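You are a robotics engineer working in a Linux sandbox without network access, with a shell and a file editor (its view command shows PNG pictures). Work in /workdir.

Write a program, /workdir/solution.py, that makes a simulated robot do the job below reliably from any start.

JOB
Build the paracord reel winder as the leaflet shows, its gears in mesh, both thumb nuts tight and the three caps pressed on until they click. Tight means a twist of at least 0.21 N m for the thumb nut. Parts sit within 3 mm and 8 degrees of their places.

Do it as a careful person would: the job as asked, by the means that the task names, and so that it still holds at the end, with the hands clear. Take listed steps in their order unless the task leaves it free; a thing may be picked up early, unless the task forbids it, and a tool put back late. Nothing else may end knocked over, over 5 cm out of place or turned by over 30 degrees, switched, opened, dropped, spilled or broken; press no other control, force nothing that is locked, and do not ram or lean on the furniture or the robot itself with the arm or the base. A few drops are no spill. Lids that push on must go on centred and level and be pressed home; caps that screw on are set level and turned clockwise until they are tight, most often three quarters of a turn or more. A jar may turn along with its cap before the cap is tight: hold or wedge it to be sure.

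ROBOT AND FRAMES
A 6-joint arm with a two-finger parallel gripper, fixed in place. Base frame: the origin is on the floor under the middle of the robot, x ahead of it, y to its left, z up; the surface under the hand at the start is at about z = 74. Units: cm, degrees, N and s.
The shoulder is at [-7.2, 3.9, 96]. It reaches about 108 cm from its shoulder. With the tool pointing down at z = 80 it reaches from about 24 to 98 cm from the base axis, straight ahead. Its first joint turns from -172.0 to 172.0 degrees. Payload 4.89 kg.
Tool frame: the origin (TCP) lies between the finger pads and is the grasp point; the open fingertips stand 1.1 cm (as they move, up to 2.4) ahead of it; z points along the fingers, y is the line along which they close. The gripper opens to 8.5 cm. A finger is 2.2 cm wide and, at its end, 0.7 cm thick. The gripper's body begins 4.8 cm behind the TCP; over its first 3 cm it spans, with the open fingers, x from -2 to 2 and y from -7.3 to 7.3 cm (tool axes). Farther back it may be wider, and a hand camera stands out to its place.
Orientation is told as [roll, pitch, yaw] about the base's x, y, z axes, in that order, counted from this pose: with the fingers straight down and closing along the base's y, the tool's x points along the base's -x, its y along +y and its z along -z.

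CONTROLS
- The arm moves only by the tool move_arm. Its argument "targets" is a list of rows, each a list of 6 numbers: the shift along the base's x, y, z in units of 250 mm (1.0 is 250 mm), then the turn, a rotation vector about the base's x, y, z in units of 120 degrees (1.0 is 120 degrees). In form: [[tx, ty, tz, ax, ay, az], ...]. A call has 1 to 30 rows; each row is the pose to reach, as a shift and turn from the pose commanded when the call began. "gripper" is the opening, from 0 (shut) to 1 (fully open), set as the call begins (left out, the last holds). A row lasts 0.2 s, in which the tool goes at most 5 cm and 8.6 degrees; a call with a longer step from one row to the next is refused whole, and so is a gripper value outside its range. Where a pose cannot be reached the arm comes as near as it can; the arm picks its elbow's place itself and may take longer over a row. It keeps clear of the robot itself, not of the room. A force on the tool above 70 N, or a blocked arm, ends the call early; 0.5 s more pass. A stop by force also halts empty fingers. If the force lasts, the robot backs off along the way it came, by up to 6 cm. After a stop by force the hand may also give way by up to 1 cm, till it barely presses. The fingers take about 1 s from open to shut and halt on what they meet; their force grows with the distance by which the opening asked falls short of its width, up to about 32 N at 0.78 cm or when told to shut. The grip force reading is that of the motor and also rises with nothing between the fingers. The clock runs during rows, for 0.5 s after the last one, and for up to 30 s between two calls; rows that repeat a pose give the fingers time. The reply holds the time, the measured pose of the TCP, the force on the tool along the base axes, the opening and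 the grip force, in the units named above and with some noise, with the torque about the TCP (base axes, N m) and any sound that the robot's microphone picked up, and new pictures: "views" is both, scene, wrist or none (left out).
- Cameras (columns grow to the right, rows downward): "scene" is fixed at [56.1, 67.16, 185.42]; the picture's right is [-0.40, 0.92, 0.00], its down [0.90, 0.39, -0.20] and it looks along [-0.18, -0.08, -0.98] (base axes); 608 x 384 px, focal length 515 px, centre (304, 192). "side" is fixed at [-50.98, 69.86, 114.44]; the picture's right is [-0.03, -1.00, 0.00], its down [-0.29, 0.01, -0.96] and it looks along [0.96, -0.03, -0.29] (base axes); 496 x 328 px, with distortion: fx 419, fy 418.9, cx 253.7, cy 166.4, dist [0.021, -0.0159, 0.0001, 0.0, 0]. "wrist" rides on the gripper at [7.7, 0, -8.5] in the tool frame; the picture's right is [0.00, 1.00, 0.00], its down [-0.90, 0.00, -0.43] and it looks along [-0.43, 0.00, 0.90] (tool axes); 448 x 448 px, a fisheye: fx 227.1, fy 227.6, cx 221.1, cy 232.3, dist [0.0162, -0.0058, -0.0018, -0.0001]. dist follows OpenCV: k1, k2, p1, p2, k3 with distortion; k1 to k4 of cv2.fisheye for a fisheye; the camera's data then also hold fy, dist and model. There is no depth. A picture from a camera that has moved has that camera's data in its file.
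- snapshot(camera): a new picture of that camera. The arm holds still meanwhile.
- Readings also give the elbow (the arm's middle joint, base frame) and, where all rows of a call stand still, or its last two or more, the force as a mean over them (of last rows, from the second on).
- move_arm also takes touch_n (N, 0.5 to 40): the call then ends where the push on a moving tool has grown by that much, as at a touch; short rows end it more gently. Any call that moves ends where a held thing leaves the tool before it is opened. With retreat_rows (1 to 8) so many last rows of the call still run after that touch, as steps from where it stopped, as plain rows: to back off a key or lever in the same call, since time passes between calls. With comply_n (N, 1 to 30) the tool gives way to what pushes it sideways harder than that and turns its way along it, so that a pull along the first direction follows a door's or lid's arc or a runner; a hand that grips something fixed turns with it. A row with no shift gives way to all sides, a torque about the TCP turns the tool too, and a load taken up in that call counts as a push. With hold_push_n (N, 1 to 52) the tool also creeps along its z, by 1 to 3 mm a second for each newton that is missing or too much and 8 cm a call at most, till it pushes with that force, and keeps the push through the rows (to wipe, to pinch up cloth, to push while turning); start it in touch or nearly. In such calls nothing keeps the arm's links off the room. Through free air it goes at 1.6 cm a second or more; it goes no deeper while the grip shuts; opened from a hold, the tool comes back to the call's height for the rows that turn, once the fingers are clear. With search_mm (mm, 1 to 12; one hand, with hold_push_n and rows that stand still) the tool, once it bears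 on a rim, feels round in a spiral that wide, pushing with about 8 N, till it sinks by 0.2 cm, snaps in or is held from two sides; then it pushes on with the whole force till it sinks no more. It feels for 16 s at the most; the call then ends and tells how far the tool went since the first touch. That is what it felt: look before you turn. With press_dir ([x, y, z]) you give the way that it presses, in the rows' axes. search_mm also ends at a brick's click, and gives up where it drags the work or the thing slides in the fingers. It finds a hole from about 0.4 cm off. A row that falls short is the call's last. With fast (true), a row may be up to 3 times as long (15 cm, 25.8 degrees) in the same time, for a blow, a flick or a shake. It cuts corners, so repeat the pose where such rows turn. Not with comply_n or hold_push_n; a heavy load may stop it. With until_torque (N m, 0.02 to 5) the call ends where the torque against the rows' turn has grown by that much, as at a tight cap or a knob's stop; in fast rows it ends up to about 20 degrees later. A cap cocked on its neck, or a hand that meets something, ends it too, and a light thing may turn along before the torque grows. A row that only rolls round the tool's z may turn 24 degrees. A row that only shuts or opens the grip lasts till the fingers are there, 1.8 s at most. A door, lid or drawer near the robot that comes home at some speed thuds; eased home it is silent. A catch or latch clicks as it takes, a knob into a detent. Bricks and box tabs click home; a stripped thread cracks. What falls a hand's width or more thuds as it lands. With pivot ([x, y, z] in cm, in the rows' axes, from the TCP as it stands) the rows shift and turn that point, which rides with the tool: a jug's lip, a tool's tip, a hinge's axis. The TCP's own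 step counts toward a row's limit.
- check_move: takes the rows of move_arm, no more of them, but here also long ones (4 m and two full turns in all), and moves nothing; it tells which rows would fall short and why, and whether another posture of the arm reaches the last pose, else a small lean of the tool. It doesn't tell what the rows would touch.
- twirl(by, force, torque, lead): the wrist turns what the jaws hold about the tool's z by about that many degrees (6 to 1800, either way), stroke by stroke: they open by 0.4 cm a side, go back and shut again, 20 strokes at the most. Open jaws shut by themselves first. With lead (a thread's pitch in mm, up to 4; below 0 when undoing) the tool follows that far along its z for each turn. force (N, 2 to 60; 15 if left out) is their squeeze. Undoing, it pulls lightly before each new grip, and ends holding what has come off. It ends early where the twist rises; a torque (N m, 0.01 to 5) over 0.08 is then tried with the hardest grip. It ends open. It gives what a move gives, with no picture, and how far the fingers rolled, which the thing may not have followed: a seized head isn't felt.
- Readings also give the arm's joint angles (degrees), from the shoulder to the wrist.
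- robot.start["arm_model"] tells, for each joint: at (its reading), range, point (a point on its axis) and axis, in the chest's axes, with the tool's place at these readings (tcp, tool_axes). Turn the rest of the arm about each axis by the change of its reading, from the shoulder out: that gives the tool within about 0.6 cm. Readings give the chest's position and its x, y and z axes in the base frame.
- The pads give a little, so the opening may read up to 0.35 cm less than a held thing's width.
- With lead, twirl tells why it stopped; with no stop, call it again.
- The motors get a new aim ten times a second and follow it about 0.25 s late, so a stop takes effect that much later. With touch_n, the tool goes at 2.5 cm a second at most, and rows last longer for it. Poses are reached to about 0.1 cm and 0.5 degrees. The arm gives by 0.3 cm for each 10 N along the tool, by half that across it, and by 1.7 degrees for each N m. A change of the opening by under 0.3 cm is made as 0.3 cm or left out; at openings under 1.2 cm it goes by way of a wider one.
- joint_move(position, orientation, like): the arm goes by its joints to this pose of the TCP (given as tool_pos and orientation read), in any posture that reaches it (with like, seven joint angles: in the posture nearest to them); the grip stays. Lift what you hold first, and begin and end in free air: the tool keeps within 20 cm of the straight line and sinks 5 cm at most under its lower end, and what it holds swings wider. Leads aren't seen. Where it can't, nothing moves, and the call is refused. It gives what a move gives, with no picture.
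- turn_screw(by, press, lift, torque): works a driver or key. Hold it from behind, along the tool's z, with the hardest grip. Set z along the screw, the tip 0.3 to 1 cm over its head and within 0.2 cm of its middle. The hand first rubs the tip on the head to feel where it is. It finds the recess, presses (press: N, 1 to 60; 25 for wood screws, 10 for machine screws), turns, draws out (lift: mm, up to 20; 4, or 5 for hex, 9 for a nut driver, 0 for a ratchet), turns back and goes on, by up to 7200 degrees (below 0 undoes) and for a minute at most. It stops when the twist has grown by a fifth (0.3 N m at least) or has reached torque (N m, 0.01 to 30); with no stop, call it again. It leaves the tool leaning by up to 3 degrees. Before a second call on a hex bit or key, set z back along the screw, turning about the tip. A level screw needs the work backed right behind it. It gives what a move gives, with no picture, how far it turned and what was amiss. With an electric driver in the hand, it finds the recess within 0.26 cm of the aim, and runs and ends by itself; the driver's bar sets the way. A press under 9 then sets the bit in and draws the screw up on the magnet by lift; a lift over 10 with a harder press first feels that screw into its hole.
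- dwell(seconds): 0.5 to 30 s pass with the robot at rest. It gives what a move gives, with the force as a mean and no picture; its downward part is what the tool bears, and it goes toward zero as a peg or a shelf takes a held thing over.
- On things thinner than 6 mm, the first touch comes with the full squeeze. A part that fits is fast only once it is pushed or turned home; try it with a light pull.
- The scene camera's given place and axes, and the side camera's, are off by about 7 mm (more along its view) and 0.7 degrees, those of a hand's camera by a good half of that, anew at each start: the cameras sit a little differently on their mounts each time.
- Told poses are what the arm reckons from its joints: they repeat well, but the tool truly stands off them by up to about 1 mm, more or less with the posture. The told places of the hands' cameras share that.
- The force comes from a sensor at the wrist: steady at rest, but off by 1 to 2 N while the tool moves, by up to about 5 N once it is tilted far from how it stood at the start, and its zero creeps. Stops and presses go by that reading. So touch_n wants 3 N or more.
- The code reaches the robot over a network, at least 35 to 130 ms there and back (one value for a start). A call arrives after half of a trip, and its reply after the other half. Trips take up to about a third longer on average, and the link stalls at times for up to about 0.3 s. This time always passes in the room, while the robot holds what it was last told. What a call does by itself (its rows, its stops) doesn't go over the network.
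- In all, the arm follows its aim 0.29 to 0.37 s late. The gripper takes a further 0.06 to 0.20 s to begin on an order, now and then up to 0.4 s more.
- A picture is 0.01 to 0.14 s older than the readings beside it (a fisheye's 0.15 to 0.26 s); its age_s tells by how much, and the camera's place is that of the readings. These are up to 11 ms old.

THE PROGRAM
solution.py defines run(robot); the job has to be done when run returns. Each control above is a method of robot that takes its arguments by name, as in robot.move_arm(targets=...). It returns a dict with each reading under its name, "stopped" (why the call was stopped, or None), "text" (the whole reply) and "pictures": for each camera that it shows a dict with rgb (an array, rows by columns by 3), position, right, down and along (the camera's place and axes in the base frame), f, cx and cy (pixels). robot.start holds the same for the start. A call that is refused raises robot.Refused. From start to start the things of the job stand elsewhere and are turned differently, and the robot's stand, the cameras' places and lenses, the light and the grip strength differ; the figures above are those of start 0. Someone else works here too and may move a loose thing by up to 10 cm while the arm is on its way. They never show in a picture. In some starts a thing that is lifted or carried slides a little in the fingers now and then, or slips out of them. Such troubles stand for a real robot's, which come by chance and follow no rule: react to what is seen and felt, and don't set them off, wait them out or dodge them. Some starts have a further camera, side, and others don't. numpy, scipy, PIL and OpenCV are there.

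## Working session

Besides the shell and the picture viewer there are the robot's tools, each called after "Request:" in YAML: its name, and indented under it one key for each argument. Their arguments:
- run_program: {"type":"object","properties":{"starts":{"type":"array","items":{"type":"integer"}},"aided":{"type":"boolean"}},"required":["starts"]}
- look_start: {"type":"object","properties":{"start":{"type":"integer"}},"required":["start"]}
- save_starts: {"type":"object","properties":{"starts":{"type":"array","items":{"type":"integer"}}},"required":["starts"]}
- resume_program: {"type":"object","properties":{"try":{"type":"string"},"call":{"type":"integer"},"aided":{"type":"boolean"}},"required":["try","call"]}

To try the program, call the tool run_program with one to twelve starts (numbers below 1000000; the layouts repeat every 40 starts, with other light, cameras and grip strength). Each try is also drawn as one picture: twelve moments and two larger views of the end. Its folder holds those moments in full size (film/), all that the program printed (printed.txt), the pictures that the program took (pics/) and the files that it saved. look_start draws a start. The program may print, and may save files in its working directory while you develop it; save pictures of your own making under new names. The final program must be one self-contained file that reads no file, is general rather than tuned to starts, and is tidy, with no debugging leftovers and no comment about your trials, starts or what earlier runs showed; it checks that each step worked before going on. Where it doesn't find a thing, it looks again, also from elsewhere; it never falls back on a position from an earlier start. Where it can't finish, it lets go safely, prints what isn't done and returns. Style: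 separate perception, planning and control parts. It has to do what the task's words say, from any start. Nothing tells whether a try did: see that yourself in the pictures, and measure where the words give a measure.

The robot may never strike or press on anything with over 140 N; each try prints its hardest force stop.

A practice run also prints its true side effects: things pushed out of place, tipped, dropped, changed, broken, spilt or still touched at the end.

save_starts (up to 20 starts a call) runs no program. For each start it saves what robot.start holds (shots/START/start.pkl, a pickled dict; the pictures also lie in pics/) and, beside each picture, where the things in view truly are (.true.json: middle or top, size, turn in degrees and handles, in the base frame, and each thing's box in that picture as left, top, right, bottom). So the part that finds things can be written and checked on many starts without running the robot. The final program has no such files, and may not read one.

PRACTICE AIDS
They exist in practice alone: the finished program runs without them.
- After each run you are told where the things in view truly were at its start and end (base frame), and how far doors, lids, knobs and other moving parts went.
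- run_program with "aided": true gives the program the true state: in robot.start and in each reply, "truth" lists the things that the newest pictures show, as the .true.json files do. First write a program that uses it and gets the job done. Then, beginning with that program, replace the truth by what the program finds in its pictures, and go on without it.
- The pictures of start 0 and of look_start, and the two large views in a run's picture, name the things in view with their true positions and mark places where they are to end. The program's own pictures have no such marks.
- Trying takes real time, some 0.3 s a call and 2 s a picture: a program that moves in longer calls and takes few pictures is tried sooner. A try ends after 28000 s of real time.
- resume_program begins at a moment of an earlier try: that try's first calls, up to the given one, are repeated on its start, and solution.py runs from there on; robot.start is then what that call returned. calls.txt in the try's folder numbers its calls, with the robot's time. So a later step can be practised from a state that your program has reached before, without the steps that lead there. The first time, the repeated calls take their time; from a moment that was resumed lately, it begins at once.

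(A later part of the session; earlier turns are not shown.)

```bash
cd /workdir && cat src/00_head.py src/10_geometry.py src/15_gripper.py src/20_camera.py
```

```text
"""Builds the paracord reel winder as its leaflet shows.

Perception finds the table, the leaflet, the base and the loose parts by fitting their edges and
colours to the pictures.  Planning picks grasps and paths that the arm reaches without touching
anything.  Control moves the arm and feels each part home.  The job ties them together.
"""

import functools
import itertools
import math
from dataclasses import dataclass

import cv2
import numpy as np
from scipy.spatial.transform import Rotation
# ----------------------------------------------------------------------------------------------
# Geometry helpers.  Lengths are in cm, angles in degrees, poses are 4x4 matrices.
# ----------------------------------------------------------------------------------------------

UP = np.array([0.0, 0.0, 1.0])
TOOL_DOWN = np.diag([-1.0, 1.0, -1.0])


def rotation(vector):
    return Rotation.from_rotvec(vector, degrees=True).as_matrix()


def rotation_vector(matrix):
    return Rotation.from_matrix(matrix).as_rotvec(degrees=True)


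def pose(position=(0, 0, 0), axes=None):
    result = np.eye(4)
    result[:3, 3] = position
    if axes is not None:
        result[:3, :3] = axes
    return result


def upright(x, y, z, yaw=0.0):
    return pose((x, y, z), rotation((0, 0, yaw)))


def tool_axes(yaw, lean=0.0):
    """Fingers down, pointing `lean` degrees towards the heading `yaw`; the camera is behind."""
    return rotation((0, 0, yaw)) @ rotation((0, -lean, 0)) @ TOOL_DOWN


def inverse(frame):
    return pose(-frame[:3, 3] @ frame[:3, :3], frame[:3, :3].T)


def carry(frame, points):
    return np.asarray(points, float) @ frame[:3, :3].T + frame[:3, 3]


def shifted(frame, shift):
    return pose(frame[:3, 3] + shift, frame[:3, :3])


def turned(frame, vector, about=None):
    about = frame[:3, 3] if about is None else np.asarray(about, float)
    turn = rotation(vector)
    return pose(about + turn @ (frame[:3, 3] - about), turn @ frame[:3, :3])


def slide(frame, values):
    """The frame moved over the table by (x, y, yaw)."""
    return turned(shifted(frame, (values[0], values[1], 0.0)), (0.0, 0.0, values[2]))


def yaw_of(frame):
    """Heading of a frame, read from its y axis (which a lean of the tool leaves level)."""
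    return math.degrees(math.atan2(-frame[0, 1], frame[1, 1]))


def lean_of(tool):
    """The lean of a tool pose, as tool_axes counts it."""
    return math.degrees(math.atan2(tool[:3, 2] @ heading(yaw_of(tool)), -tool[2, 2]))


def tilt_of(frame):
    return math.degrees(math.acos(min(1.0, abs(frame[2, 2]))))


def heading(yaw):
    return np.array([math.cos(math.radians(yaw)), math.sin(math.radians(yaw)), 0.0])


def bearing(vector):
    return math.degrees(math.atan2(vector[1], vector[0]))


def wrap(angle, period=360.0):
    return (angle + period / 2) % period - period / 2


def gap(a, b):
    """Distance between two points, seen from above."""
    return math.hypot(a[0] - b[0], a[1] - b[1])
# ----------------------------------------------------------------------------------------------
# The robot
# ----------------------------------------------------------------------------------------------

FULL_OPENING = 8.5
FINGER_HALF_WIDTH = 1.1
FISHEYE_RADIUS = 236
CAMERA_IN_TOOL = np.array([7.7, 0.0, -8.5])
SHOULDER = np.array([6.0, 0.0, 96.0])
UPPER_ARM, FOREARM, WRIST_ASIDE, WRIST_LINK, TOOL_LENGTH = 42.5, 39.2, 13.4, 10.0, 24.2


def finger_reach(opening):
    """How far the fingertips stand ahead of the TCP at this opening."""
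    return -3.3 + math.sqrt(5.715 ** 2 - (opening / 2 - 0.6) ** 2)


def gripper_blocks(opening):
    """What the gripper hides from its camera, as blocks (low corner, high corner) in the tool frame."""
    tip, half = finger_reach(opening), opening / 2
    blocks = [((-2.0, -4.5, -7.8), (2.0, 4.5, -4.8)), ((-3.8, -4.5, -14.0), (3.8, 4.5, -7.8))]
    for inner, outer, width, back, front in ((half, half + 0.8, FINGER_HALF_WIDTH, tip - 3.8, tip),
                                             (half + 0.7, half + 1.5, 0.8, tip - 3.8, tip - 1.0),
                                             (half / 2 + 0.45, half / 2 + 5.1, 1.9, -9.0, tip - 3.9)):
        blocks.append(((-width, inner, back), (width, outer, front)))
        blocks.append(((-width, -outer, back), (width, -inner, front)))
    return [(np.array(low), np.array(high)) for low, high in blocks]


def box_skin(low, high, spacing):
    """Points all over the surface of a box."""
    ticks = [np.linspace(a, b, 2 + int((b - a) / spacing)) for a, b in zip(low, high)]
    block = np.stack(np.meshgrid(*ticks), -1).reshape(-1, 3)
    return block[np.any((block == low) | (block == high), 1)]


@functools.cache
def gripper_points(opening):
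    """Points all over the hand, with its camera and connector, in the tool frame."""
    tip, half = finger_reach(opening), opening / 2
    swing = 0.58 - math.asin((half - 0.6) / 5.715)
    knuckle, heel = (3.06 + 3.17 * math.cos(swing), -8.35 + 3.17 * math.sin(swing)), (half + 2.55, tip - 5.1)
    finger = [box_skin((-FINGER_HALF_WIDTH, half, tip - 3.8), (FINGER_HALF_WIDTH, half + 0.75, tip), 0.4),
              box_skin((-0.8, half + 0.75, tip - 4.0), (0.8, half + 1.45, tip - 1.1), 0.5)]
    for start, end, width in (((half + 1.0, tip - 4.2), heel, 1.1), (heel, knuckle, 1.4), (knuckle, (3.06, -8.35), 1.0),
                              ((half + 0.75, tip - 4.45), (1.32, -7.75), 1.95)):
        way = np.subtract(end, start)
        bar = box_skin((-width, -0.55, -0.55), (width, np.linalg.norm(way) + 0.55, 0.55), 0.7)
        finger.append(carry(pose((0, *start), rotation((bearing(way), 0, 0))), bar))
    finger = np.vstack(finger)
    boxes = (((-2.0, -4.0, -7.8), (2.0, 4.0, -4.8)), ((-3.8, -4.2, -14.0), (3.8, 4.2, -7.8)),
             ((3.5, -2.2, -13.0), (10.5, 2.2, -7.2)), ((-6.3, -3.0, -13.0), (-3.5, 3.0, -7.7)))
    return np.vstack([finger, finger * (1, -1, 1)] + [box_skin(low, high, 0.85) for low, high in boxes])
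# ----------------------------------------------------------------------------------------------
# Perception: cameras and the fitting of edge models to pictures
# ----------------------------------------------------------------------------------------------


def sample(image, pixels):
    """Bilinear look-up of an image at an array of (column, row) places."""
    flat = np.asarray(pixels, np.float32).reshape(-1, 2)
    padded = np.zeros((-(-len(flat) // 1024) * 1024, 2), np.float32)
    padded[:len(flat)] = flat
    values = cv2.remap(image, padded.reshape(-1, 1024, 2), None, cv2.INTER_LINEAR,
                       borderMode=cv2.BORDER_REPLICATE)
    return values.reshape(len(padded), -1)[:len(flat)].reshape(pixels.shape[:-1] + image.shape[2:])


class View:
    """One picture with its camera; for the hand camera also the tool's pose and opening.

    Colours are kept as log(red / green), log(green / blue) and log(brightness).
    """

    def __init__(self, picture, tool=None, opening=0.0, mount=np.zeros(6)):
        self.rgb = np.ascontiguousarray(picture["rgb"])
        self.tone = 100.0 * (self.rgb.astype(np.float32) / 255.0 + 0.02) ** 0.7
        red, green, blue = cv2.split(cv2.GaussianBlur(self.rgb.astype(np.float32), (0, 0), 0.8) + 4.0)
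        self.colour = np.log(cv2.merge([red / green, green / blue, (red + green + blue) / 3]))
        left, _, right = np.linalg.svd([picture["right"], picture["down"], picture["along"]])
        self.told = pose(picture["position"], (left @ right).T)
        self.focal = np.array([picture["f"], picture.get("fy", picture["f"])])
        self.centre = np.array([picture["cx"], picture["cy"]])
        self.fisheye = picture.get("model") == "fisheye"
        self.dist = np.array(picture.get("dist", np.zeros(5)), float)
        self.tool, self.opening = tool, opening
        self.slopes = self.wood = None
        self.remount(mount)

    def remount(self, mount):
        """Corrects the told place by a shift and a turn in the camera's own axes."""
        self.frame = self.told @ pose(mount[:3], rotation(mount[3:]))

    @property
    def eye(self):
        return self.frame[:3, 3]

    def _stretch(self, square):
        """The lens' radial scale at this squared angle (fisheye) or squared radius."""
        k = self.dist if self.fisheye else (*self.dist[:2], self.dist[4], 0.0)
        return 1 + square * (k[0] + square * (k[1] + square * (k[2] + square * k[3])))

    def project(self, points):
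        local = (points - self.eye) @ self.frame[:3, :3]
        radius = np.maximum(np.hypot(local[..., 0], local[..., 1]), 1e-9)
        if self.fisheye:
            off_axis = np.arctan2(radius, local[..., 2])
            stretch = self._stretch(np.minimum(off_axis, 1.3) ** 2)
        else:
            off_axis = radius / np.maximum(local[..., 2], 1e-3)
            stretch = self._stretch(np.minimum(off_axis, 1.0) ** 2)
        return local[..., :2] * (off_axis * stretch / radius)[..., None] * self.focal + self.centre

    def rays(self, pixels):
        flat = (np.asarray(pixels, float) - self.centre) / self.focal
        seen = np.maximum(np.hypot(flat[..., 0], flat[..., 1]), 1e-9)
        off_axis = seen
        for _ in range(5):
            off_axis = seen / self._stretch(off_axis ** 2)
        angle = off_axis if self.fisheye else np.arctan(off_axis)
        local = np.concatenate([flat * (np.sin(angle) / seen)[..., None], np.cos(angle)[..., None]], -1)
        return local @ self.frame[:3, :3].T

    def on_level(self, pixels, z):
        rays = self.rays(pixels)
        return self.eye + rays * ((z - self.eye[2]) / np.minimum(rays[..., 2], -1e-3))[..., None]

    def shows(self, points, screens=()):
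        """Which points lie in the picture, neither behind the gripper nor behind a (shape, pose)."""
        pixels = self.project(points)
        inside = np.all((pixels > 4) & (pixels < np.array(self.rgb.shape[1::-1]) - 5), -1)
        if self.tool is not None:
            inside &= np.linalg.norm(pixels - self.centre, axis=-1) < FISHEYE_RADIUS - 4
            gripper = Shape()
            gripper.blocks = gripper_blocks(self.opening)
            screens = [(gripper, self.tool), *screens]
        for screen, place in screens:
            back = inverse(place)
            inside[inside] = ~screen.hides(carry(back, self.eye), carry(back, points[inside]), 0.1)
        return inside

    def edge_strength(self, pixels, normals):
        """How sharply the colour changes across the given normals."""
        if self.slopes is None:
            smooth = cv2.GaussianBlur(self.tone, (0, 0), 0.7)
            self.slopes = [cv2.Sobel(smooth, cv2.CV_32F, *order, scale=1 / 8) for order in ((1, 0), (0, 1))]
        by_column, by_row = (sample(slope, pixels) for slope in self.slopes)
        nx, ny = normals[..., :1], normals[..., 1:]
        across = np.linalg.norm(by_column * nx + by_row * ny, axis=-1)
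        along = np.linalg.norm(by_row * nx - by_column * ny, axis=-1)
        return np.maximum(across - along, 0.0)

    def nearest_edges(self, pixels, normals, reach):
        """Offset (px) along each normal to the best edge within reach, and that edge's strength."""
        steps = np.arange(-reach - 1.0, reach + 1.01, 0.5)
        tangents = normals[:, ::-1] * (1, -1)
        line = pixels[:, None] + steps[:, None] * normals[:, None]
        profile = sum(sample(self.tone, line + side * tangents[:, None]) for side in (-0.7, 0, 0.7)) / 3
        slope = np.linalg.norm(profile[:, 3:] - profile[:, :-3], axis=-1) / 1.5
        places = (steps[3:] + steps[:-3]) / 2
        before, here, after = slope[:, :-2], slope[:, 1:-1], slope[:, 2:]
        peaks = (here >= before) & (here > after)
        merit = peaks * np.sqrt(here) * np.exp(-(places[1:-1] / reach) ** 2)
        pick = np.arange(len(pixels)), merit.argmax(1)
        bend = np.minimum(before[pick] - 2 * here[pick] + after[pick], -1e-6)
        offset = places[1:-1][pick[1]] + np.clip(0.25 * (before[pick] - after[pick]) / bend, -0.25, 0.25)
        return offset, here[pick] * peaks[pick]


def behind_block(eye, points, low, high):
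    """Which points are hidden from the eye by an axis-parallel block."""
    enter, leave = 0.0, 1.0
    for axis in range(3):
        way = points[..., axis] - eye[axis] + 1e-9
        first, second = (low[axis] - eye[axis]) / way, (high[axis] - eye[axis]) / way
        enter, leave = np.maximum(enter, np.minimum(first, second)), np.minimum(leave, np.maximum(first, second))
    return enter < leave


def behind_drum(eye, points, x, y, radius, bottom, top):
    """Which points are hidden from the eye by an upright cylinder."""
    way, start = points - eye, eye[:2] - (x, y)
    a = np.maximum(way[..., 0] ** 2 + way[..., 1] ** 2, 1e-12)
    b = way[..., :2] @ start
    root = b * b - a * (start @ start - radius ** 2)
    half = np.sqrt(np.maximum(root, 0.0))
    rise = np.where(np.abs(way[..., 2]) < 1e-9, 1e-9, way[..., 2])
    first, second = (bottom - eye[2]) / rise, (top - eye[2]) / rise
    enter = np.maximum(np.maximum((-b - half) / a, np.minimum(first, second)), 0.0)
    leave = np.minimum(np.minimum((-b + half) / a, np.maximum(first, second)), 1.0)
    return (root > 0) & (enter < leave)


class Shape:
    """The edges of a thing and the solids that hide them, with z = 0 at its foot."""

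    def __init__(self, spacing=0.12):
        self.spacing = spacing
        self.edges = np.zeros((0, 7))    # point, tangent, weight
        self.drums, self.blocks = [], []
        self.clear = []                  # blocks that take up room but hide nothing

    def _add(self, points, tangents, weight):
        self.edges = np.vstack([self.edges, np.column_stack([points, tangents, np.full(len(points), weight)])])
        return self

    def ring(self, radius, z, x=0.0, y=0.0, weight=1.0):
        count = max(12, int(2 * math.pi * radius / self.spacing))
        angle = np.arange(count) * 2 * math.pi / count
        cos, sin, zero = np.cos(angle), np.sin(angle), np.zeros(count)
        return self._add(np.c_[x + radius * cos, y + radius * sin, zero + z], np.c_[-sin, cos, zero], weight)

    def line(self, start, end, weight=1.0):
        way = np.subtract(end, start)
        length = np.linalg.norm(way)
        count = max(1, int(length / self.spacing))
        points = start + (np.arange(count)[:, None] + 1) / (count + 1) * way
        return self._add(points, np.tile(way / length, (count, 1)), weight)

    def frame(self, x0, x1, y0, y1, z, weight=1.0):
        corners = [(x0, y0, z), (x1, y0, z), (x1, y1, z), (x0, y1, z)]
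        for index in range(4):
            self.line(corners[index - 1], corners[index], weight)
        return self

    def drum(self, radius, bottom, top, x=0.0, y=0.0, weight=1.0):
        """A solid upright cylinder; its two sides count as edges with this weight."""
        self.drums.append((x, y, radius, bottom, top, weight))
        return self

    def block(self, x0, x1, y0, y1, bottom, top):
        self.blocks.append((np.array([x0, y0, bottom]), np.array([x1, y1, top])))
        return self

    def solids(self):
        """The corners of each solid."""
        circle = np.array([heading(angle) for angle in range(0, 360, 20)])
        drums = [np.vstack([circle * radius + (x, y, z) for z in (bottom, top)])
                 for x, y, radius, bottom, top, _ in self.drums]
        return drums + [np.array(list(itertools.product(*zip(low, high)))) for low, high in self.blocks + self.clear]

    def hides(self, eye, points, grow):
        hidden = np.zeros(points.shape[:-1], bool)
        for x, y, radius, bottom, top, _ in self.drums:
            hidden |= behind_drum(eye, points, x, y, radius + grow, bottom - grow, top + grow)
        for low, high in self.blocks:
            hidden |= behind_block(eye, points, low - grow, high + grow)
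        return hidden

    def visible(self, eye):
        """The edges seen from this point of the thing's own frame."""
        sides = Shape(self.spacing)
        for x, y, radius, bottom, top, weight in self.drums:
            distance = gap(eye, (x, y))
            if weight and distance > radius + 0.25 * (eye[2] - top):
                for sign in (-1, 1):
                    angle = bearing(eye[:2] - (x, y)) + sign * math.degrees(math.acos(radius / distance))
                    foot = np.array([x, y, bottom]) + radius * heading(angle)
                    sides.line(foot, foot + (top - bottom) * UP, weight)
        edges = np.vstack([self.edges, sides.edges])
        return edges[~self.hides(eye, edges[:, :3], -0.02)]


def edges_in_view(shape, frame, view, screens=()):
    """The shape's edges that this view shows; screens are (shape, pose) pairs that may hide them."""
    edges = shape.visible(carry(inverse(frame), view.eye))
    return edges[view.shows(carry(frame, edges[:, :3]), screens)]


def outline(edges, frame, view):
    """Pixels and unit normals of these edges in the view."""
    pixels = view.project(carry(frame, edges[:, :3]))
    along = view.project(carry(frame, edges[:, :3] + 0.01 * edges[:, 3:6])) - pixels
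    along /= np.maximum(np.linalg.norm(along, axis=1, keepdims=True), 1e-9)
    return pixels, along[:, ::-1] * (1, -1)


def align(shape, views, place, spread, reaches=(3, 2, 1.5, 1.5), screens=()):
    """Draws a shape onto the edges in the views.

    place(values, view) gives the shape's pose (and may move the view's camera); the values start
    at zero and are expected within `spread`.  Returns them with the share of edges that were found.
    """
    spread = np.asarray(spread, float)
    values, support = np.zeros(len(spread)), 0.0
    for reach in reaches:
        rows, misses, weights, total = [], [], [], 0.0
        for view in views:
            frame = place(values, view)
            edges = edges_in_view(shape, frame, view, screens)
            if len(edges) < 6:
                continue
            pixels, normals = outline(edges, frame, view)
            offset, strength = view.nearest_edges(pixels, normals, reach)
            moved = [view.project(carry(place(values + step, view), edges[:, :3]))
                     for step in 1e-3 * np.eye(len(values))]
            rows.append(np.einsum("kij,ij->ik", np.array(moved) - pixels, normals) * 1e3)
            misses.append(offset)
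            weights.append(edges[:, 6] * np.clip((strength - 0.8) / 3.0, 0.0, 1.0))
            total += edges[:, 6].sum()
        if not rows:
            return values, 0.0
        rows, misses, weights = np.vstack(rows), np.concatenate(misses), np.concatenate(weights)
        step = np.zeros(len(values))
        for scale in (1.0, 0.6, 0.35, 0.3):
            trust = weights / (1 + ((misses - rows @ step) / (scale * reach)) ** 2)
            step = np.linalg.solve(rows.T @ (rows * trust[:, None]) + np.diag(1 / spread ** 2),
                                   rows.T @ (misses * trust) - values / spread ** 2)
        values = values + step
        support = float(weights[np.abs(misses - rows @ step) < 0.8].sum() / total)
    return values, support
```

```bash
cd /workdir && cat src/25_kit.py src/30_site.py
```

```text
# ----------------------------------------------------------------------------------------------
# The kit: its parts and their places, as the leaflet shows them
# ----------------------------------------------------------------------------------------------

BASE_LENGTH, BASE_WIDTH, BASE_TOP = 30.5, 9.0, 1.35
PIN_X = (-12.95, -7.365, -1.585, 2.973, 9.444)
PIN_TOP = (6.8, 8.22, 6.87, 10.87, 6.8)
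SLOT_X = 13.43
LABEL = (-7.29, 3.78, -4.38, -3.04)
PLATE_HALF = (12.8, 2.0)
GUIDE_EYE = (((-0.14, -0.95, 7.0), (0.14, 0.95, 8.9)),)


def base_shape():
    x, y = BASE_LENGTH / 2, BASE_WIDTH / 2
    shape = Shape(0.2).frame(-x, x, -y, y, BASE_TOP).frame(-x, x, -y, y, 0.0, 0.3).block(-x, x, -y, y, 0, BASE_TOP)
    shape.frame(*LABEL, BASE_TOP, 0.5).frame(SLOT_X - 0.23, SLOT_X + 0.23, -0.64, 0.64, BASE_TOP)
    for pin, top in zip(PIN_X, PIN_TOP):
        shape.drum(0.38, BASE_TOP, top - 0.1, pin)
    return shape


def tube_shape(radius, height):
    return Shape(0.1).ring(radius, height).ring(0.42, height).ring(radius, 0.0, weight=0.4).drum(radius, 0, height)


def cap_shape():
    shape = Shape(0.1).ring(0.96, 1.4, weight=0.3).ring(1.18, 1.05).ring(1.18, 0.0, weight=0.5)
    return shape.drum(1.18, 0, 1.05).drum(0.96, 1.05, 1.4, weight=0)


def gear_shape(teeth, root, tip, hub, squared):
    shape = Shape().drum(tip, 0, 1.0, weight=0).drum(1.03, 1.0, hub).ring(1.03, hub)
    for index in range(teeth):
        tooth = upright(0, 0, 1.0, 360 * index / teeth)
        for side in (-1, 1):
            shape.line(*carry(tooth, [(root, 0.25 * side, 0), (tip, 0.11 * side, 0)]))
    if squared:
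        return shape.frame(-0.66, 0.66, -0.66, 0.66, 4.7).ring(0.43, 4.7).block(-0.66, 0.66, -0.66, 0.66, hub, 4.7)
    return shape.ring(0.43, hub)


def plate_shape():
    x, y = PLATE_HALF
    shape = Shape(0.15).frame(-x, x, -y, y, 0.8).block(-x, x, -y, y, 0, 0.8).ring(0.555, 0.8, -8.41)
    for x, radius in ((-11.2, 0.43), (-5.6, 1.1), (0.175, 0.43), (4.74, 1.1), (11.2, 0.43)):
        shape.ring(radius, 0.8, x)
    return shape


def reel_shape():
    shape = Shape().ring(3.1, 4.1).ring(3.1, 0.3, weight=0.5).frame(-0.72, 0.72, -0.72, 0.72, 4.1, 2.0)
    return shape.drum(3.1, 3.8, 4.1, weight=0).drum(3.1, 0, 0.3, weight=0).drum(1.43, 0.3, 3.8)


def crank_shape():
    shape = Shape().ring(1.53, 1.4).ring(1.53, 0.0, weight=0.4).drum(1.53, 0, 1.4).frame(-0.71, 0.71, -0.71, 0.71, 1.4)
    shape.drum(0.81, 0.73, 3.6, -3.78, weight=0.4).ring(0.52, 4.0, -3.78, weight=0.3).block(-4.5, -1, -0.75, 0.75, 0, 0.73)
    for y, z in itertools.product((-0.75, 0.75), (0.0, 0.73)):
        shape.line((-1.4, y, z), (-4.5, y, z))
    return shape.drum(0.55, 3.6, 4.0, -3.78, weight=0)


def guide_shape():
    shape = Shape().ring(0.79, 1.35).drum(0.79, 0.95, 1.35).drum(0.47, 1.35, 6.8)
    shape.clear += GUIDE_EYE
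    for radius in (0.68, 0.95):
        eye = [(0.0, radius * x, 7.95 + radius * y) for x, y, _ in map(heading, range(0, 360, 20))]
        for index, corner in enumerate(eye):
            shape.line(eye[index - 1], corner)
    return shape


def on_holder(shape):
    """Adds the wooden block in which the cord guide stands."""
    return shape.frame(-2.8, 2.8, -2.8, 2.8, 0.95).block(-2.8, 2.8, -2.8, 2.8, -0.5, 0.95)


def on_sticks(shape):
    """Adds the wooden sticks on which the bridge plate lies."""
    return shape.block(-8.3, -6.3, -3.2, 3.2, -1.2, 0).block(6.3, 8.3, -3.2, 3.2, -1.2, 0).block(-7, 7, -1, 1, -1.2, 0)


@dataclass(eq=False)
class Kind:
    """A kind of part."""
    name: str
    shape: Shape
    radius: float
    height: float
    face: tuple = ()           # inner radius, outer radius and height of a ring of even colour
    tints: tuple = ()          # how that colour may show against the table's wood
    width: float = 0.0         # where the fingers take it
    tips: tuple = ()           # heights of the fingertips over its foot, the best first
    period: int = 0            # the turn after which it looks the same; 0 if it is round
    oblong: tuple = ()         # half the length and width of its face, if that is a rectangle
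    turns: tuple = (0,)        # the turns to try when looking for it
    look_alikes: tuple = (0,)  # further turns after which it looks nearly the same
    spurs: tuple = ()          # blocks that stick out from it near where the fingers take it
    rest: float = 0.0          # height of its foot while it lies ready
    lying: Shape = None        # its shape with what it lies on

    def __post_init__(self):
        self.lying = self.lying or self.shape


BRASS = (-0.07, 0.5, 0.05), (-0.32, -0.15, 0.7)     # in plain light and in glare
STEEL, BLACK, WHITE = [(-0.33, -0.4, 0.55)], [(-0.29, -0.41, -0.5)], [(-0.33, -0.4, 0.7)]
BLUE, RED, YELLOW = [(-0.82, -1.23, -0.4)], [(0.98, -0.4, -0.2)], [(-0.19, 0.75, 0.45)]
ORANGE, PALE_WOOD = [(0.6, 0.2, 0.3)], [(-0.08, 0.05, 0.3)]
BASE = Kind("base", base_shape(), 15.9, max(PIN_TOP))
BUSH = Kind("bush", tube_shape(0.89, 0.87), 0.9, 0.87, (0.5, 0.8, 0.87), BRASS, 1.8, (0.2,))
PILLAR = Kind("pillar", tube_shape(0.9, 3.4), 0.9, 3.4, (0.5, 0.8, 3.4), STEEL, 1.8, (1.0, 2.1))
NUT = Kind("thumb nut", tube_shape(1.37, 1.4), 1.4, 1.4, (0.6, 1.25, 1.4), BRASS, 2.78, (0.3,))
CAP = Kind("cap", cap_shape(), 1.2, 1.4, (0.0, 1.0, 1.4), BLACK, 2.36, (0.25,))
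SMALL_GEAR = Kind("small gear", gear_shape(12, 1.5, 2.04, 3.45, True), 2.05, 4.7, (0.7, 1.5, 1.0), BLUE,
                  2.07, (1.8, 2.3), period=90, turns=range(0, 30, 4), look_alikes=range(0, 90, 30))
MIDDLE_GEAR = Kind("middle gear", gear_shape(18, 2.4, 2.97, 2.4, False), 3.0, 2.4, (1.2, 2.4, 1.0), WHITE,
                   2.07, (1.25,), period=20, turns=range(0, 20, 3))
LARGE_GEAR = Kind("large gear", gear_shape(20, 2.7, 3.25, 3.45, True), 3.25, 4.7, (1.2, 2.7, 1.0), RED,
                  2.07, (1.3, 2.0), period=90, turns=range(0, 18, 3), look_alikes=range(0, 90, 18))
PLATE = Kind("bridge plate", plate_shape(), 13.0, 0.8, (0.6, 1.8, 0.8), YELLOW,
             4.0, (-0.7, 0.0), period=360, oblong=PLATE_HALF, turns=(-2, 0, 2), look_alikes=(0, 180),
             rest=1.2, lying=on_sticks(plate_shape()))
REEL = Kind("reel", reel_shape(), 3.1, 4.1, (1.2, 2.9, 4.1), ORANGE,
            6.2, (1.2, 2.0), period=90, turns=range(0, 90, 9))
CRANK = Kind("crank", crank_shape(), 4.6, 4.0, (0.9, 1.4, 1.4), BLACK,
             3.08, (0.25,), period=360, turns=range(0, 360, 6),
             spurs=(((-4.6, -0.8, 0), (-1.3, 0.8, 0.8)), ((-4.6, -0.9, 0), (-2.9, 0.9, 4.0))))
GUIDE = Kind("cord guide", guide_shape(), 4.0, 8.9, (1.2, 2.7, 0.95), PALE_WOOD,
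             0.94, (4.6, 5.3, 5.9, 3.9, 3.2, 2.4), period=180, oblong=(2.8, 2.8), turns=(-4, 0, 4), look_alikes=(0, 90),
             spurs=GUIDE_EYE, rest=0.5, lying=on_holder(guide_shape()))


@dataclass(eq=False)
class Step:
    """A part's place on the base, and the height of its foot where it first meets pin or slot."""
    kind: Kind
    x: float
    z: float
    entry: float
    yaw: float = 0.0

    @property
    def seat(self):
        return upright(self.x, 0, self.z, self.yaw)


def on_pin(kind, pin, z, yaw=0.0):
    return Step(kind, PIN_X[pin], z, PIN_TOP[pin], yaw)


STEPS = [on_pin(BUSH, 1, 1.38), on_pin(BUSH, 2, 1.38), on_pin(BUSH, 3, 1.38),
         on_pin(SMALL_GEAR, 3, 2.28), on_pin(MIDDLE_GEAR, 2, 2.28, 10.0), on_pin(LARGE_GEAR, 1, 2.28),
         on_pin(PILLAR, 0, 1.38), on_pin(PILLAR, 4, 1.38),
         Step(PLATE, (PIN_X[0] + PIN_X[4]) / 2, 4.8, max(PIN_TOP)),
         on_pin(NUT, 0, 5.6), on_pin(NUT, 4, 5.6),
         on_pin(REEL, 3, 5.76), on_pin(CRANK, 1, 5.76, 90.0),
         on_pin(CAP, 1, PIN_TOP[1] - 0.86), on_pin(CAP, 2, PIN_TOP[2] - 0.86), on_pin(CAP, 3, PIN_TOP[3] - 0.86),
         Step(GUIDE, SLOT_X, 0.42, BASE_TOP)]


@dataclass(eq=False)
class Part:
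    kind: Kind
    frame: np.ndarray

    @property
    def position(self):
        return self.frame[:3, 3]
# ----------------------------------------------------------------------------------------------
# Perception: the table and the leaflet
# ----------------------------------------------------------------------------------------------

TABLE_HEIGHT, TABLE_SIZE = 74.0, np.array([91.6, 57.5])
LEAFLET_WIDTH, LEAFLET_LENGTH, LEAFLET_LEAN = 42.3, 30.2, 28.0


def grid(xs, ys, z=0.0):
    """Points of a level grid, rows along y and columns along x."""
    x, y = np.meshgrid(xs, ys)
    return np.stack([x, y, np.full(x.shape, z)], -1)


def colours_at(views, points, screens=()):
    """The colour of each point in each view, NaN where the view does not show it."""
    colours = np.array([sample(view.colour, view.project(points)) for view in views])
    for colour, view in zip(colours, views):
        colour[~view.shows(points, screens=screens)] = np.nan
    return colours


def mean_seen(values, axis=0):
    """Mean of the values that are not NaN; NaN where there are none."""
    count = np.isfinite(values).sum(axis)
    return np.where(count > 0, np.nansum(values, axis) / np.maximum(count, 1), np.nan)


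@dataclass
class Table:
    """The top's middle, with x along it and y away from the robot, and half its length and depth."""
    frame: np.ndarray
    half: np.ndarray

    @property
    def z(self):
        return self.frame[2, 3]

    def inset(self, points):
        """How far inside the top's outline these points lie."""
        return (self.half - np.abs(carry(inverse(self.frame), points)[..., :2])).min(-1)

    def cells(self, step, rim=0.0):
        return carry(self.frame, grid(*(np.arange(rim - half, half - rim, step) for half in self.half)))


def best_rectangle(image, corner, step, half, band):
    """The pose and score of the rectangle along whose sides a level map falls off the most.

    The map's rows run along y and its columns along x, from `corner` in steps of `step`.
    """
    size = len(image)
    middle = np.array(image.shape[::-1]) / 2 - 0.5
    span, reach = np.round(2 * half / step).astype(int), np.round(half / step).astype(int)
    shift, best = max(1, round(band / step)), (0.0, None)
    turn_step = min(3.0, math.degrees(band / half[0]))
    for yaw in np.arange(-90.0, 90.0, turn_step):
        level = cv2.warpAffine(image, cv2.getRotationMatrix2D(tuple(middle), yaw, 1.0), (size, size), borderValue=np.nan)
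        score = np.zeros_like(level)
        for axis, length, distance in ((1, span[1], reach[0]), (0, span[0], reach[1])):
            fall = np.clip(np.nan_to_num(np.roll(level, shift, axis) - np.roll(level, -shift, axis)), -0.25, 0.25)
            fall = cv2.blur(fall, (1, length) if axis else (length, 1), borderType=cv2.BORDER_CONSTANT)
            score += (np.roll(fall, -distance, axis) - np.roll(fall, distance, axis)) * length / (2 * span.sum())
        _, top, _, place = cv2.minMaxLoc(score)
        if top > best[0]:
            centre = corner + step * (np.r_[middle, 0] + rotation((0, 0, yaw)) @ np.r_[place - middle, 0])
            best = top, upright(*centre, yaw)
    return best


def find_table(views, centre):
    """The wooden top near this point: a rectangle that is redder than the room round it."""
    points = grid(*(np.arange(-100.0, 100.0) + c for c in centre[:2]), TABLE_HEIGHT)
    redness = mean_seen(colours_at(views, points))[..., 0].astype(np.float32)
    score, frame = best_rectangle(np.clip(redness, 0.05, 0.6), points[0, 0], 1.0, TABLE_SIZE / 2, 2.0)
    if score < 0.04:
        return None
    if frame[:2, 1] @ frame[:2, 3] < 0:
        frame = turned(frame, (0, 0, 180))
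    return refine_table(Table(frame, TABLE_SIZE / 2), views)


def refine_table(table, views):
    """Moves each side of the table to where the redness falls off most steeply."""
    across, best = np.arange(-3.5, 3.6, 0.25), None
    for turn in np.arange(-2.0, 2.1, 0.5):
        frame, sides, total = table.frame @ upright(0, 0, 0, turn), [], 0.0
        for side in range(4):
            distance, length = table.half[side % 2], table.half[1 - side % 2] - 4
            band = carry(frame @ upright(0, 0, 0, 90 * side), grid(distance + across, np.arange(-length, length, 2.0)))
            redness = np.clip(mean_seen(colours_at(views, band)[..., 0]), -0.1, 0.6)
            fall = np.nansum(np.clip(redness[:, :-4] - redness[:, 4:], -0.2, 0.2), 0)
            sides.append(distance + (across[2:-2][fall.argmax()] if fall.max() > 0.5 else 0.0))
            total += fall.max()
        if best is None or total > best[0]:
            best = total, frame, np.reshape(sides, (2, 2))
    _, frame, (high, low) = best
    return Table(frame @ upright(*(high - low) / 2, 0), (high + low) / 2)


def leaflet_sheet(foot):
    """The frame of the leaflet's face from that of its lower edge: y runs up the sheet."""
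    return foot @ pose(axes=rotation((90 - LEAFLET_LEAN, 0, 0)))


@functools.cache
def leaflet_shape():
    half = LEAFLET_WIDTH / 2
    return Shape(0.5).frame(-half, half, 0, LEAFLET_LENGTH, 0).block(-half, half, 0, LEAFLET_LENGTH, -0.3, 0)


def find_leaflet(views, table):
    """The lower edge of the leaflet: a bright sheet that leans back, with wood round it."""
    half = LEAFLET_WIDTH / 2
    rim = [((x, 0), (0, -1)) for x in np.arange(1 - half, half, 2.0)]
    rim += [((side * half, y), (side, 0)) for side in (-1, 1) for y in np.arange(1.0, 26.0, 2.0)]
    place, outward = np.array(rim).transpose(1, 0, 2)
    place, outward = np.c_[place, np.zeros(len(rim))], np.c_[outward, np.zeros(len(rim))]
    best = (0.0, None)
    for turn in (-8, -4, 0, 4, 8):
        axes = table.frame @ upright(0, 0, 0, turn)
        feet = carry(axes, grid(np.arange(half - table.half[0], table.half[0] - half), np.arange(-12, table.half[1] - 8)))
        feet = feet.reshape(-1, 1, 3)
        inner, outer = (colours_at(views, feet + (place + side * outward) @ leaflet_sheet(axes)[:3, :3].T)
                        for side in (-0.8, 0.8))
        step = np.minimum(outer[..., 0] - inner[..., 0], 0.3) + 0.3 * np.minimum(inner[..., 2] - outer[..., 2], 0.8)
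        score = np.nansum(mean_seen(step), -1) / len(rim)
        if score.max() > best[0]:
            best = score.max(), pose(feet[score.argmax(), 0], axes[:3, :3])
    return best[1] if best[0] > 0.15 else None


def refine_leaflet(foot, views):
    values, _ = align(leaflet_shape(), views, lambda values, _: leaflet_sheet(slide(foot, values)), (1, 1, 3),
                      reaches=(8, 6, 4, 3, 2, 1.5))
    return slide(foot, values)
```

```bash
cd /workdir && cat src/35_parts.py
```

```text
# ----------------------------------------------------------------------------------------------
# Perception: the base and the parts
# ----------------------------------------------------------------------------------------------

# Yellowness, saturation and brightness, each in units of how much the wood varies in it.
COLOUR_AXES = np.array([(-14.5, 8.2, 0.0), (3.3, 5.8, 0.0), (0.0, 0.0, 2.9)])
LEAST_LIKENESS, SURE_LIKENESS = 0.35, 0.45
SEARCH_ORDER = (PLATE, LARGE_GEAR, SMALL_GEAR, MIDDLE_GEAR, REEL, CRANK, GUIDE, NUT, CAP, PILLAR, BUSH)


class Scene:
    """What is known of the work place."""

    def __init__(self, table):
        self.table, self.leaflet, self.base = table, None, None
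        self.loose = []      # parts on the table
        self.built = {}      # step: its part's pose on the base
        self.rests = []      # (shape, pose) of what a part has lain on

    def assembly(self, without=None):
        """The base and what is on it, as (shape, pose) pairs."""
        if self.base is None:
            return []
        return [(BASE.shape, self.base)] + [(step.kind.shape, self.base @ frame)
                                            for step, frame in self.built.items() if step is not without]

    def things(self, without=None):
        loose = [(part.kind.lying, part.frame) for part in self.loose if part is not without]
        return self.assembly(without) + loose + self.rests

    def screens(self, without=None):
        """All that may hide something."""
        return [(leaflet_shape(), leaflet_sheet(self.leaflet))] + self.things(without)

    def bare(self, points):
        """Which points lie over the table, but not over the leaflet or the base."""
        x, y, _ = np.moveaxis(carry(inverse(self.leaflet), points), -1, 0)
        free = (self.table.inset(points) > -0.5) & ((np.abs(x) > LEAFLET_WIDTH / 2 + 0.3) | (y < -0.3))
        x, y, _ = np.moveaxis(carry(inverse(self.base), points), -1, 0)
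        return free & ((np.abs(x) > BASE_LENGTH / 2) | (np.abs(y) > BASE_WIDTH / 2))

    def wood(self, view):
        """The colour of the table in this view."""
        if view.wood is None:
            points = self.table.cells(2.0, 2.0).reshape(-1, 3)
            points = points[self.bare(points) & view.shows(points, self.screens())]
            nearest = points[np.argsort(np.linalg.norm(points - view.eye, axis=1))[:400]]
            view.wood = np.median(sample(view.colour, view.project(nearest)), 0) if len(nearest) else np.zeros(3)
        return view.wood


def square_cells(centre, reach, step):
    return grid(*(np.arange(-reach, reach, step) + c for c in centre[:2]), centre[2])


def find_base(views, scene):
    """The base: a grey rectangle on the wood, with its white label on the -y side."""
    table = scene.table
    points = square_cells(table.frame[:3, 3] + BASE_TOP * UP, np.linalg.norm(table.half), 0.5)
    redness = mean_seen(colours_at(views, points, scene.screens()[:1]))[..., 0].astype(np.float32)
    redness[table.inset(points) < 0] = np.nan
    score, frame = best_rectangle(-redness, points[0, 0], 0.5, np.array([BASE_LENGTH, BASE_WIDTH]) / 2, 0.8)
    if score < 0.1:
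        return None
    label = grid(np.arange(LABEL[0], LABEL[1], 0.25), np.arange(LABEL[2] + 0.3, LABEL[3], 0.25), BASE_TOP).reshape(-1, 3)
    frames = [shifted(turned(frame, (0, 0, turn)), -BASE_TOP * UP) for turn in (0, 180)]
    return max(frames, key=lambda option: np.nan_to_num(mean_seen(colours_at(views, carry(option, label))[..., 2].ravel())))


def calibrate(views, base):
    """How the hand camera sits on its mount, and the base's exact pose, from views of the base."""
    def place(values, view):
        view.remount(values[3:])
        return slide(base, values)

    values, support = align(BASE.shape, views, place, (1, 1, 3) + (0.5,) * 6, reaches=(9, 7, 5, 4, 3, 2, 1.5, 1.5))
    return values[3:], slide(base, values), support


def tint_match(contrast, tints):
    """About 1 where a contrast has one of these tints, about 0 where it has none or another one."""
    contrast, tints = contrast @ COLOUR_AXES.T, tints @ COLOUR_AXES.T
    strengths = np.linalg.norm(tints, axis=1)
    amount = np.maximum(contrast @ tints.T, 0.0) / strengths ** 2
    purity = amount * strengths / (np.linalg.norm(contrast, axis=-1, keepdims=True) + 1e-6)
    return (np.tanh(2.0 * amount) * purity ** 2).max(-1)


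def tint_map(views, scene, points):
    """The points' colours against the wood's, from the views that look most nearly down on them."""
    total, weights = np.zeros(points.shape), np.full(points.shape[:-1] + (1,), 1e-12)
    bare = scene.bare(points)
    for view in views:
        way = view.eye - points
        distance = np.linalg.norm(way, axis=-1)
        seen = bare & (way[..., 2] > 0.5 * distance)
        seen[seen] = view.shows(points[seen], scene.screens()[:1] + scene.assembly())
        if seen.any():
            weight = (way[seen, 2:] / distance[seen, None]) ** 6 / distance[seen, None] ** 2
            total[seen] += weight * (sample(view.colour, view.project(points[seen])) - scene.wood(view))
            weights[seen] += weight
    return (total / weights).astype(np.float32)


def ring_mean(image, inner, outer, step):
    ticks = np.arange(-math.ceil(outer / step), math.ceil(outer / step) + 1) * step
    radius = np.hypot(*np.meshgrid(ticks, ticks))
    kernel = np.clip(np.minimum(radius - inner, outer - radius) / step + 0.5, 0.0, 1.0)
    return cv2.filter2D(image, -1, kernel / kernel.sum())


def covers(part, points, margin):
    """Which points lie over or under a loose part."""
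    level = carry(inverse(part.frame), points) * (1, 1, 0)
    return part.kind.lying.hides(np.array([0.0, 0.0, 1e4]), level, margin)


def likely_places(kind, tints, points, known):
    """Poses at which a level map of tints may show this kind of part, the most likely first."""
    step, (inner, outer, z) = points[0, 1, 0] - points[0, 0, 0], kind.face
    if kind.oblong:
        yellowness = np.clip(tints @ COLOUR_AXES[0] / (COLOUR_AXES[0] @ kind.tints[0]), -0.5, 1.0).astype(np.float32)
        for part in known:
            yellowness[covers(part, points, 0.6)] = 0.0
        _, frame = best_rectangle(0.25 * yellowness[::2, ::2], points[0, 0], 2 * step, np.array(kind.oblong), 0.5)
        return [] if frame is None else [shifted(frame, -z * UP)]
    rim = 1.53 if kind is CRANK else kind.radius
    contrast = ring_mean(tints, inner, outer, step) - ring_mean(tints, rim + 0.1, rim + 0.7, step)
    merit = (tint_match(contrast, kind.tints) * np.linalg.norm(contrast @ COLOUR_AXES.T, axis=-1) ** 0.5).astype(np.float32)
    peaks = (merit > 0.1) & (merit == cv2.dilate(merit, np.ones((7, 7))))
    spots = points[peaks][np.argsort(-merit[peaks])]
    for part in known:
        spots = spots[~covers(part, spots, 0.6 * rim)]
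    return [pose(spot - z * UP) for spot in spots[:24]]


def face_points(kind, frame):
    inner, outer, z = kind.face
    return carry(frame, [radius * heading(yaw) + z * UP for radius in np.linspace(inner, outer, 3) for yaw in range(0, 360, 30)])


def best_views(kind, frame, views, screens, count=3):
    """The nearest views that show most of this part."""
    face = face_points(kind, frame)
    clear = [view for view in views if view.shows(face, screens).mean() > 0.7]
    return sorted(clear, key=lambda view: np.linalg.norm(view.eye - face[0]) + gap(view.eye, face[0]))[:count]


def edge_scores(shape, frame, views, screens, shifts=np.zeros((1, 3))):
    """How clearly the views show the shape's edges after each of these small shifts, from 0 to 1."""
    total, weight = np.zeros(len(shifts)), 1e-9
    for view in views:
        edges = edges_in_view(shape, frame, view, screens)
        if len(edges):
            strength = view.edge_strength(view.project(carry(frame, edges[:, :3]) + shifts[:, None]), outline(edges, frame, view)[1])
            total += (strength / (strength + 2.5)) @ edges[:, 6]
            weight += edges[:, 6].sum()
    return total / weight


def likeness(kind, shape, frame, views, scene, screens):
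    """How much the views look like this part in this pose, by edges and colour, from 0 to 1."""
    tints = np.array([np.median(sample(view.colour, view.project(face_points(kind, frame))), 0) - scene.wood(view)
                      for view in views])
    return edge_scores(shape, frame, views, screens)[0] * math.sqrt(tint_match(tints, kind.tints).max())


def best_shift(shape, frame, views, screens, reach, turns=(0.0,)):
    """The pose near this one, in one of these turns, that fits the edges best."""
    ticks = np.arange(-reach, reach + 0.01, 0.1)
    shifts, best = grid(ticks, ticks).reshape(-1, 3), (-1.0, frame)
    for turn in turns:
        option = turned(frame, (0, 0, turn))
        scores = edge_scores(shape, option, views, screens, shifts)
        if scores.max() > best[0]:
            best = scores.max(), shifted(option, shifts[scores.argmax()])
    return best[1]


def fit_part(kind, frame, views, scene, screens, reach=0.5, turns=(0.0,)):
    """The part's pose near this one, and its likeness there; no pose if the views do not show the place."""
    views = best_views(kind, frame, views, screens)
    if not views:
        return None, 0.0
    screens = [screen for screen in screens if gap(screen[1][:3, 3], frame[:3, 3]) < 30]
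    if reach > 0.5:
        frame = best_shift(kind.lying, frame, views, screens, reach)
    frame = best_shift(kind.lying, frame, views, screens, min(reach, 0.5), turns)
    values, _ = align(kind.lying, views, lambda values, _: slide(frame, values), (0.3, 0.3, 3.0 if kind.period else 1e-3),
                      screens=screens)
    frame = best_shift(kind.lying, slide(frame, values), views, screens, 0.0, kind.look_alikes)
    return frame, likeness(kind, kind.lying, frame, views, scene, screens)


def find_parts(kinds, views, scene, centre, reach):
    """Adds parts of these kinds (one for each entry) to the scene, as far as they show round this point."""
    maps = {}
    for kind in sorted(set(kinds), key=SEARCH_ORDER.index):
        level, wanted, fits = round(kind.rest + kind.face[2], 1), kinds.count(kind), []
        if level not in maps:
            points = square_cells((*centre[:2], scene.table.z + level), reach, 0.2)
            maps[level] = tint_map(views, scene, points), points
        for frame in likely_places(kind, *maps[level], scene.loose):
            frame, score = fit_part(kind, frame, views, scene, scene.screens(), 2.4 if kind is REEL else 0.5, kind.turns)
            if score > LEAST_LIKENESS and not any(covers(part, frame[None, :3, 3], 0.5)[0] for part in scene.loose):
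                if all(gap(frame[:3, 3], other[:3, 3]) > 1.0 for _, other in fits):
                    fits.append((score, frame))
            if sum(score > SURE_LIKENESS for score, _ in fits) >= wanted:
                break
        scene.loose += [Part(kind, frame) for _, frame in sorted(fits, key=lambda fit: -fit[0])[:wanted]]


def has_moved(part, view, scene):
    """Whether a near view shows that a loose part is no longer where it was."""
    way, screens = view.eye - part.position, scene.screens(part)
    if way[2] < gap(view.eye, part.position) or way[2] > 35:
        return False
    frame, score = fit_part(part.kind, part.frame, [view], scene, screens, 0.3)
    return frame is not None and score < LEAST_LIKENESS - 0.1


def refit_base(view, scene, screens):
    """The base's pose as this one view shows it, or None if it is not where it was."""
    def place(values, _=None):
        return shifted(slide(scene.base, values), values[3] * UP)

    values, support = align(BASE.shape, [view], place, (0.3, 0.3, 0.5, 0.1), (6, 4, 3, 2, 1.5), screens)
    return place(values) if support > 0.45 else None


def fit_held(kind, held, view):
    """A held part's pose in the tool frame, taking its height for granted, and the share of its edges found."""
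    frame = view.tool @ held
    values, support = align(kind.shape, [view], lambda values, _: slide(frame, values),
                            (0.2, 0.2, 3.0 if kind.period and kind is not GUIDE else 1e-3), (5, 3, 2, 1.5))
    return inverse(view.tool) @ slide(frame, values), support
```

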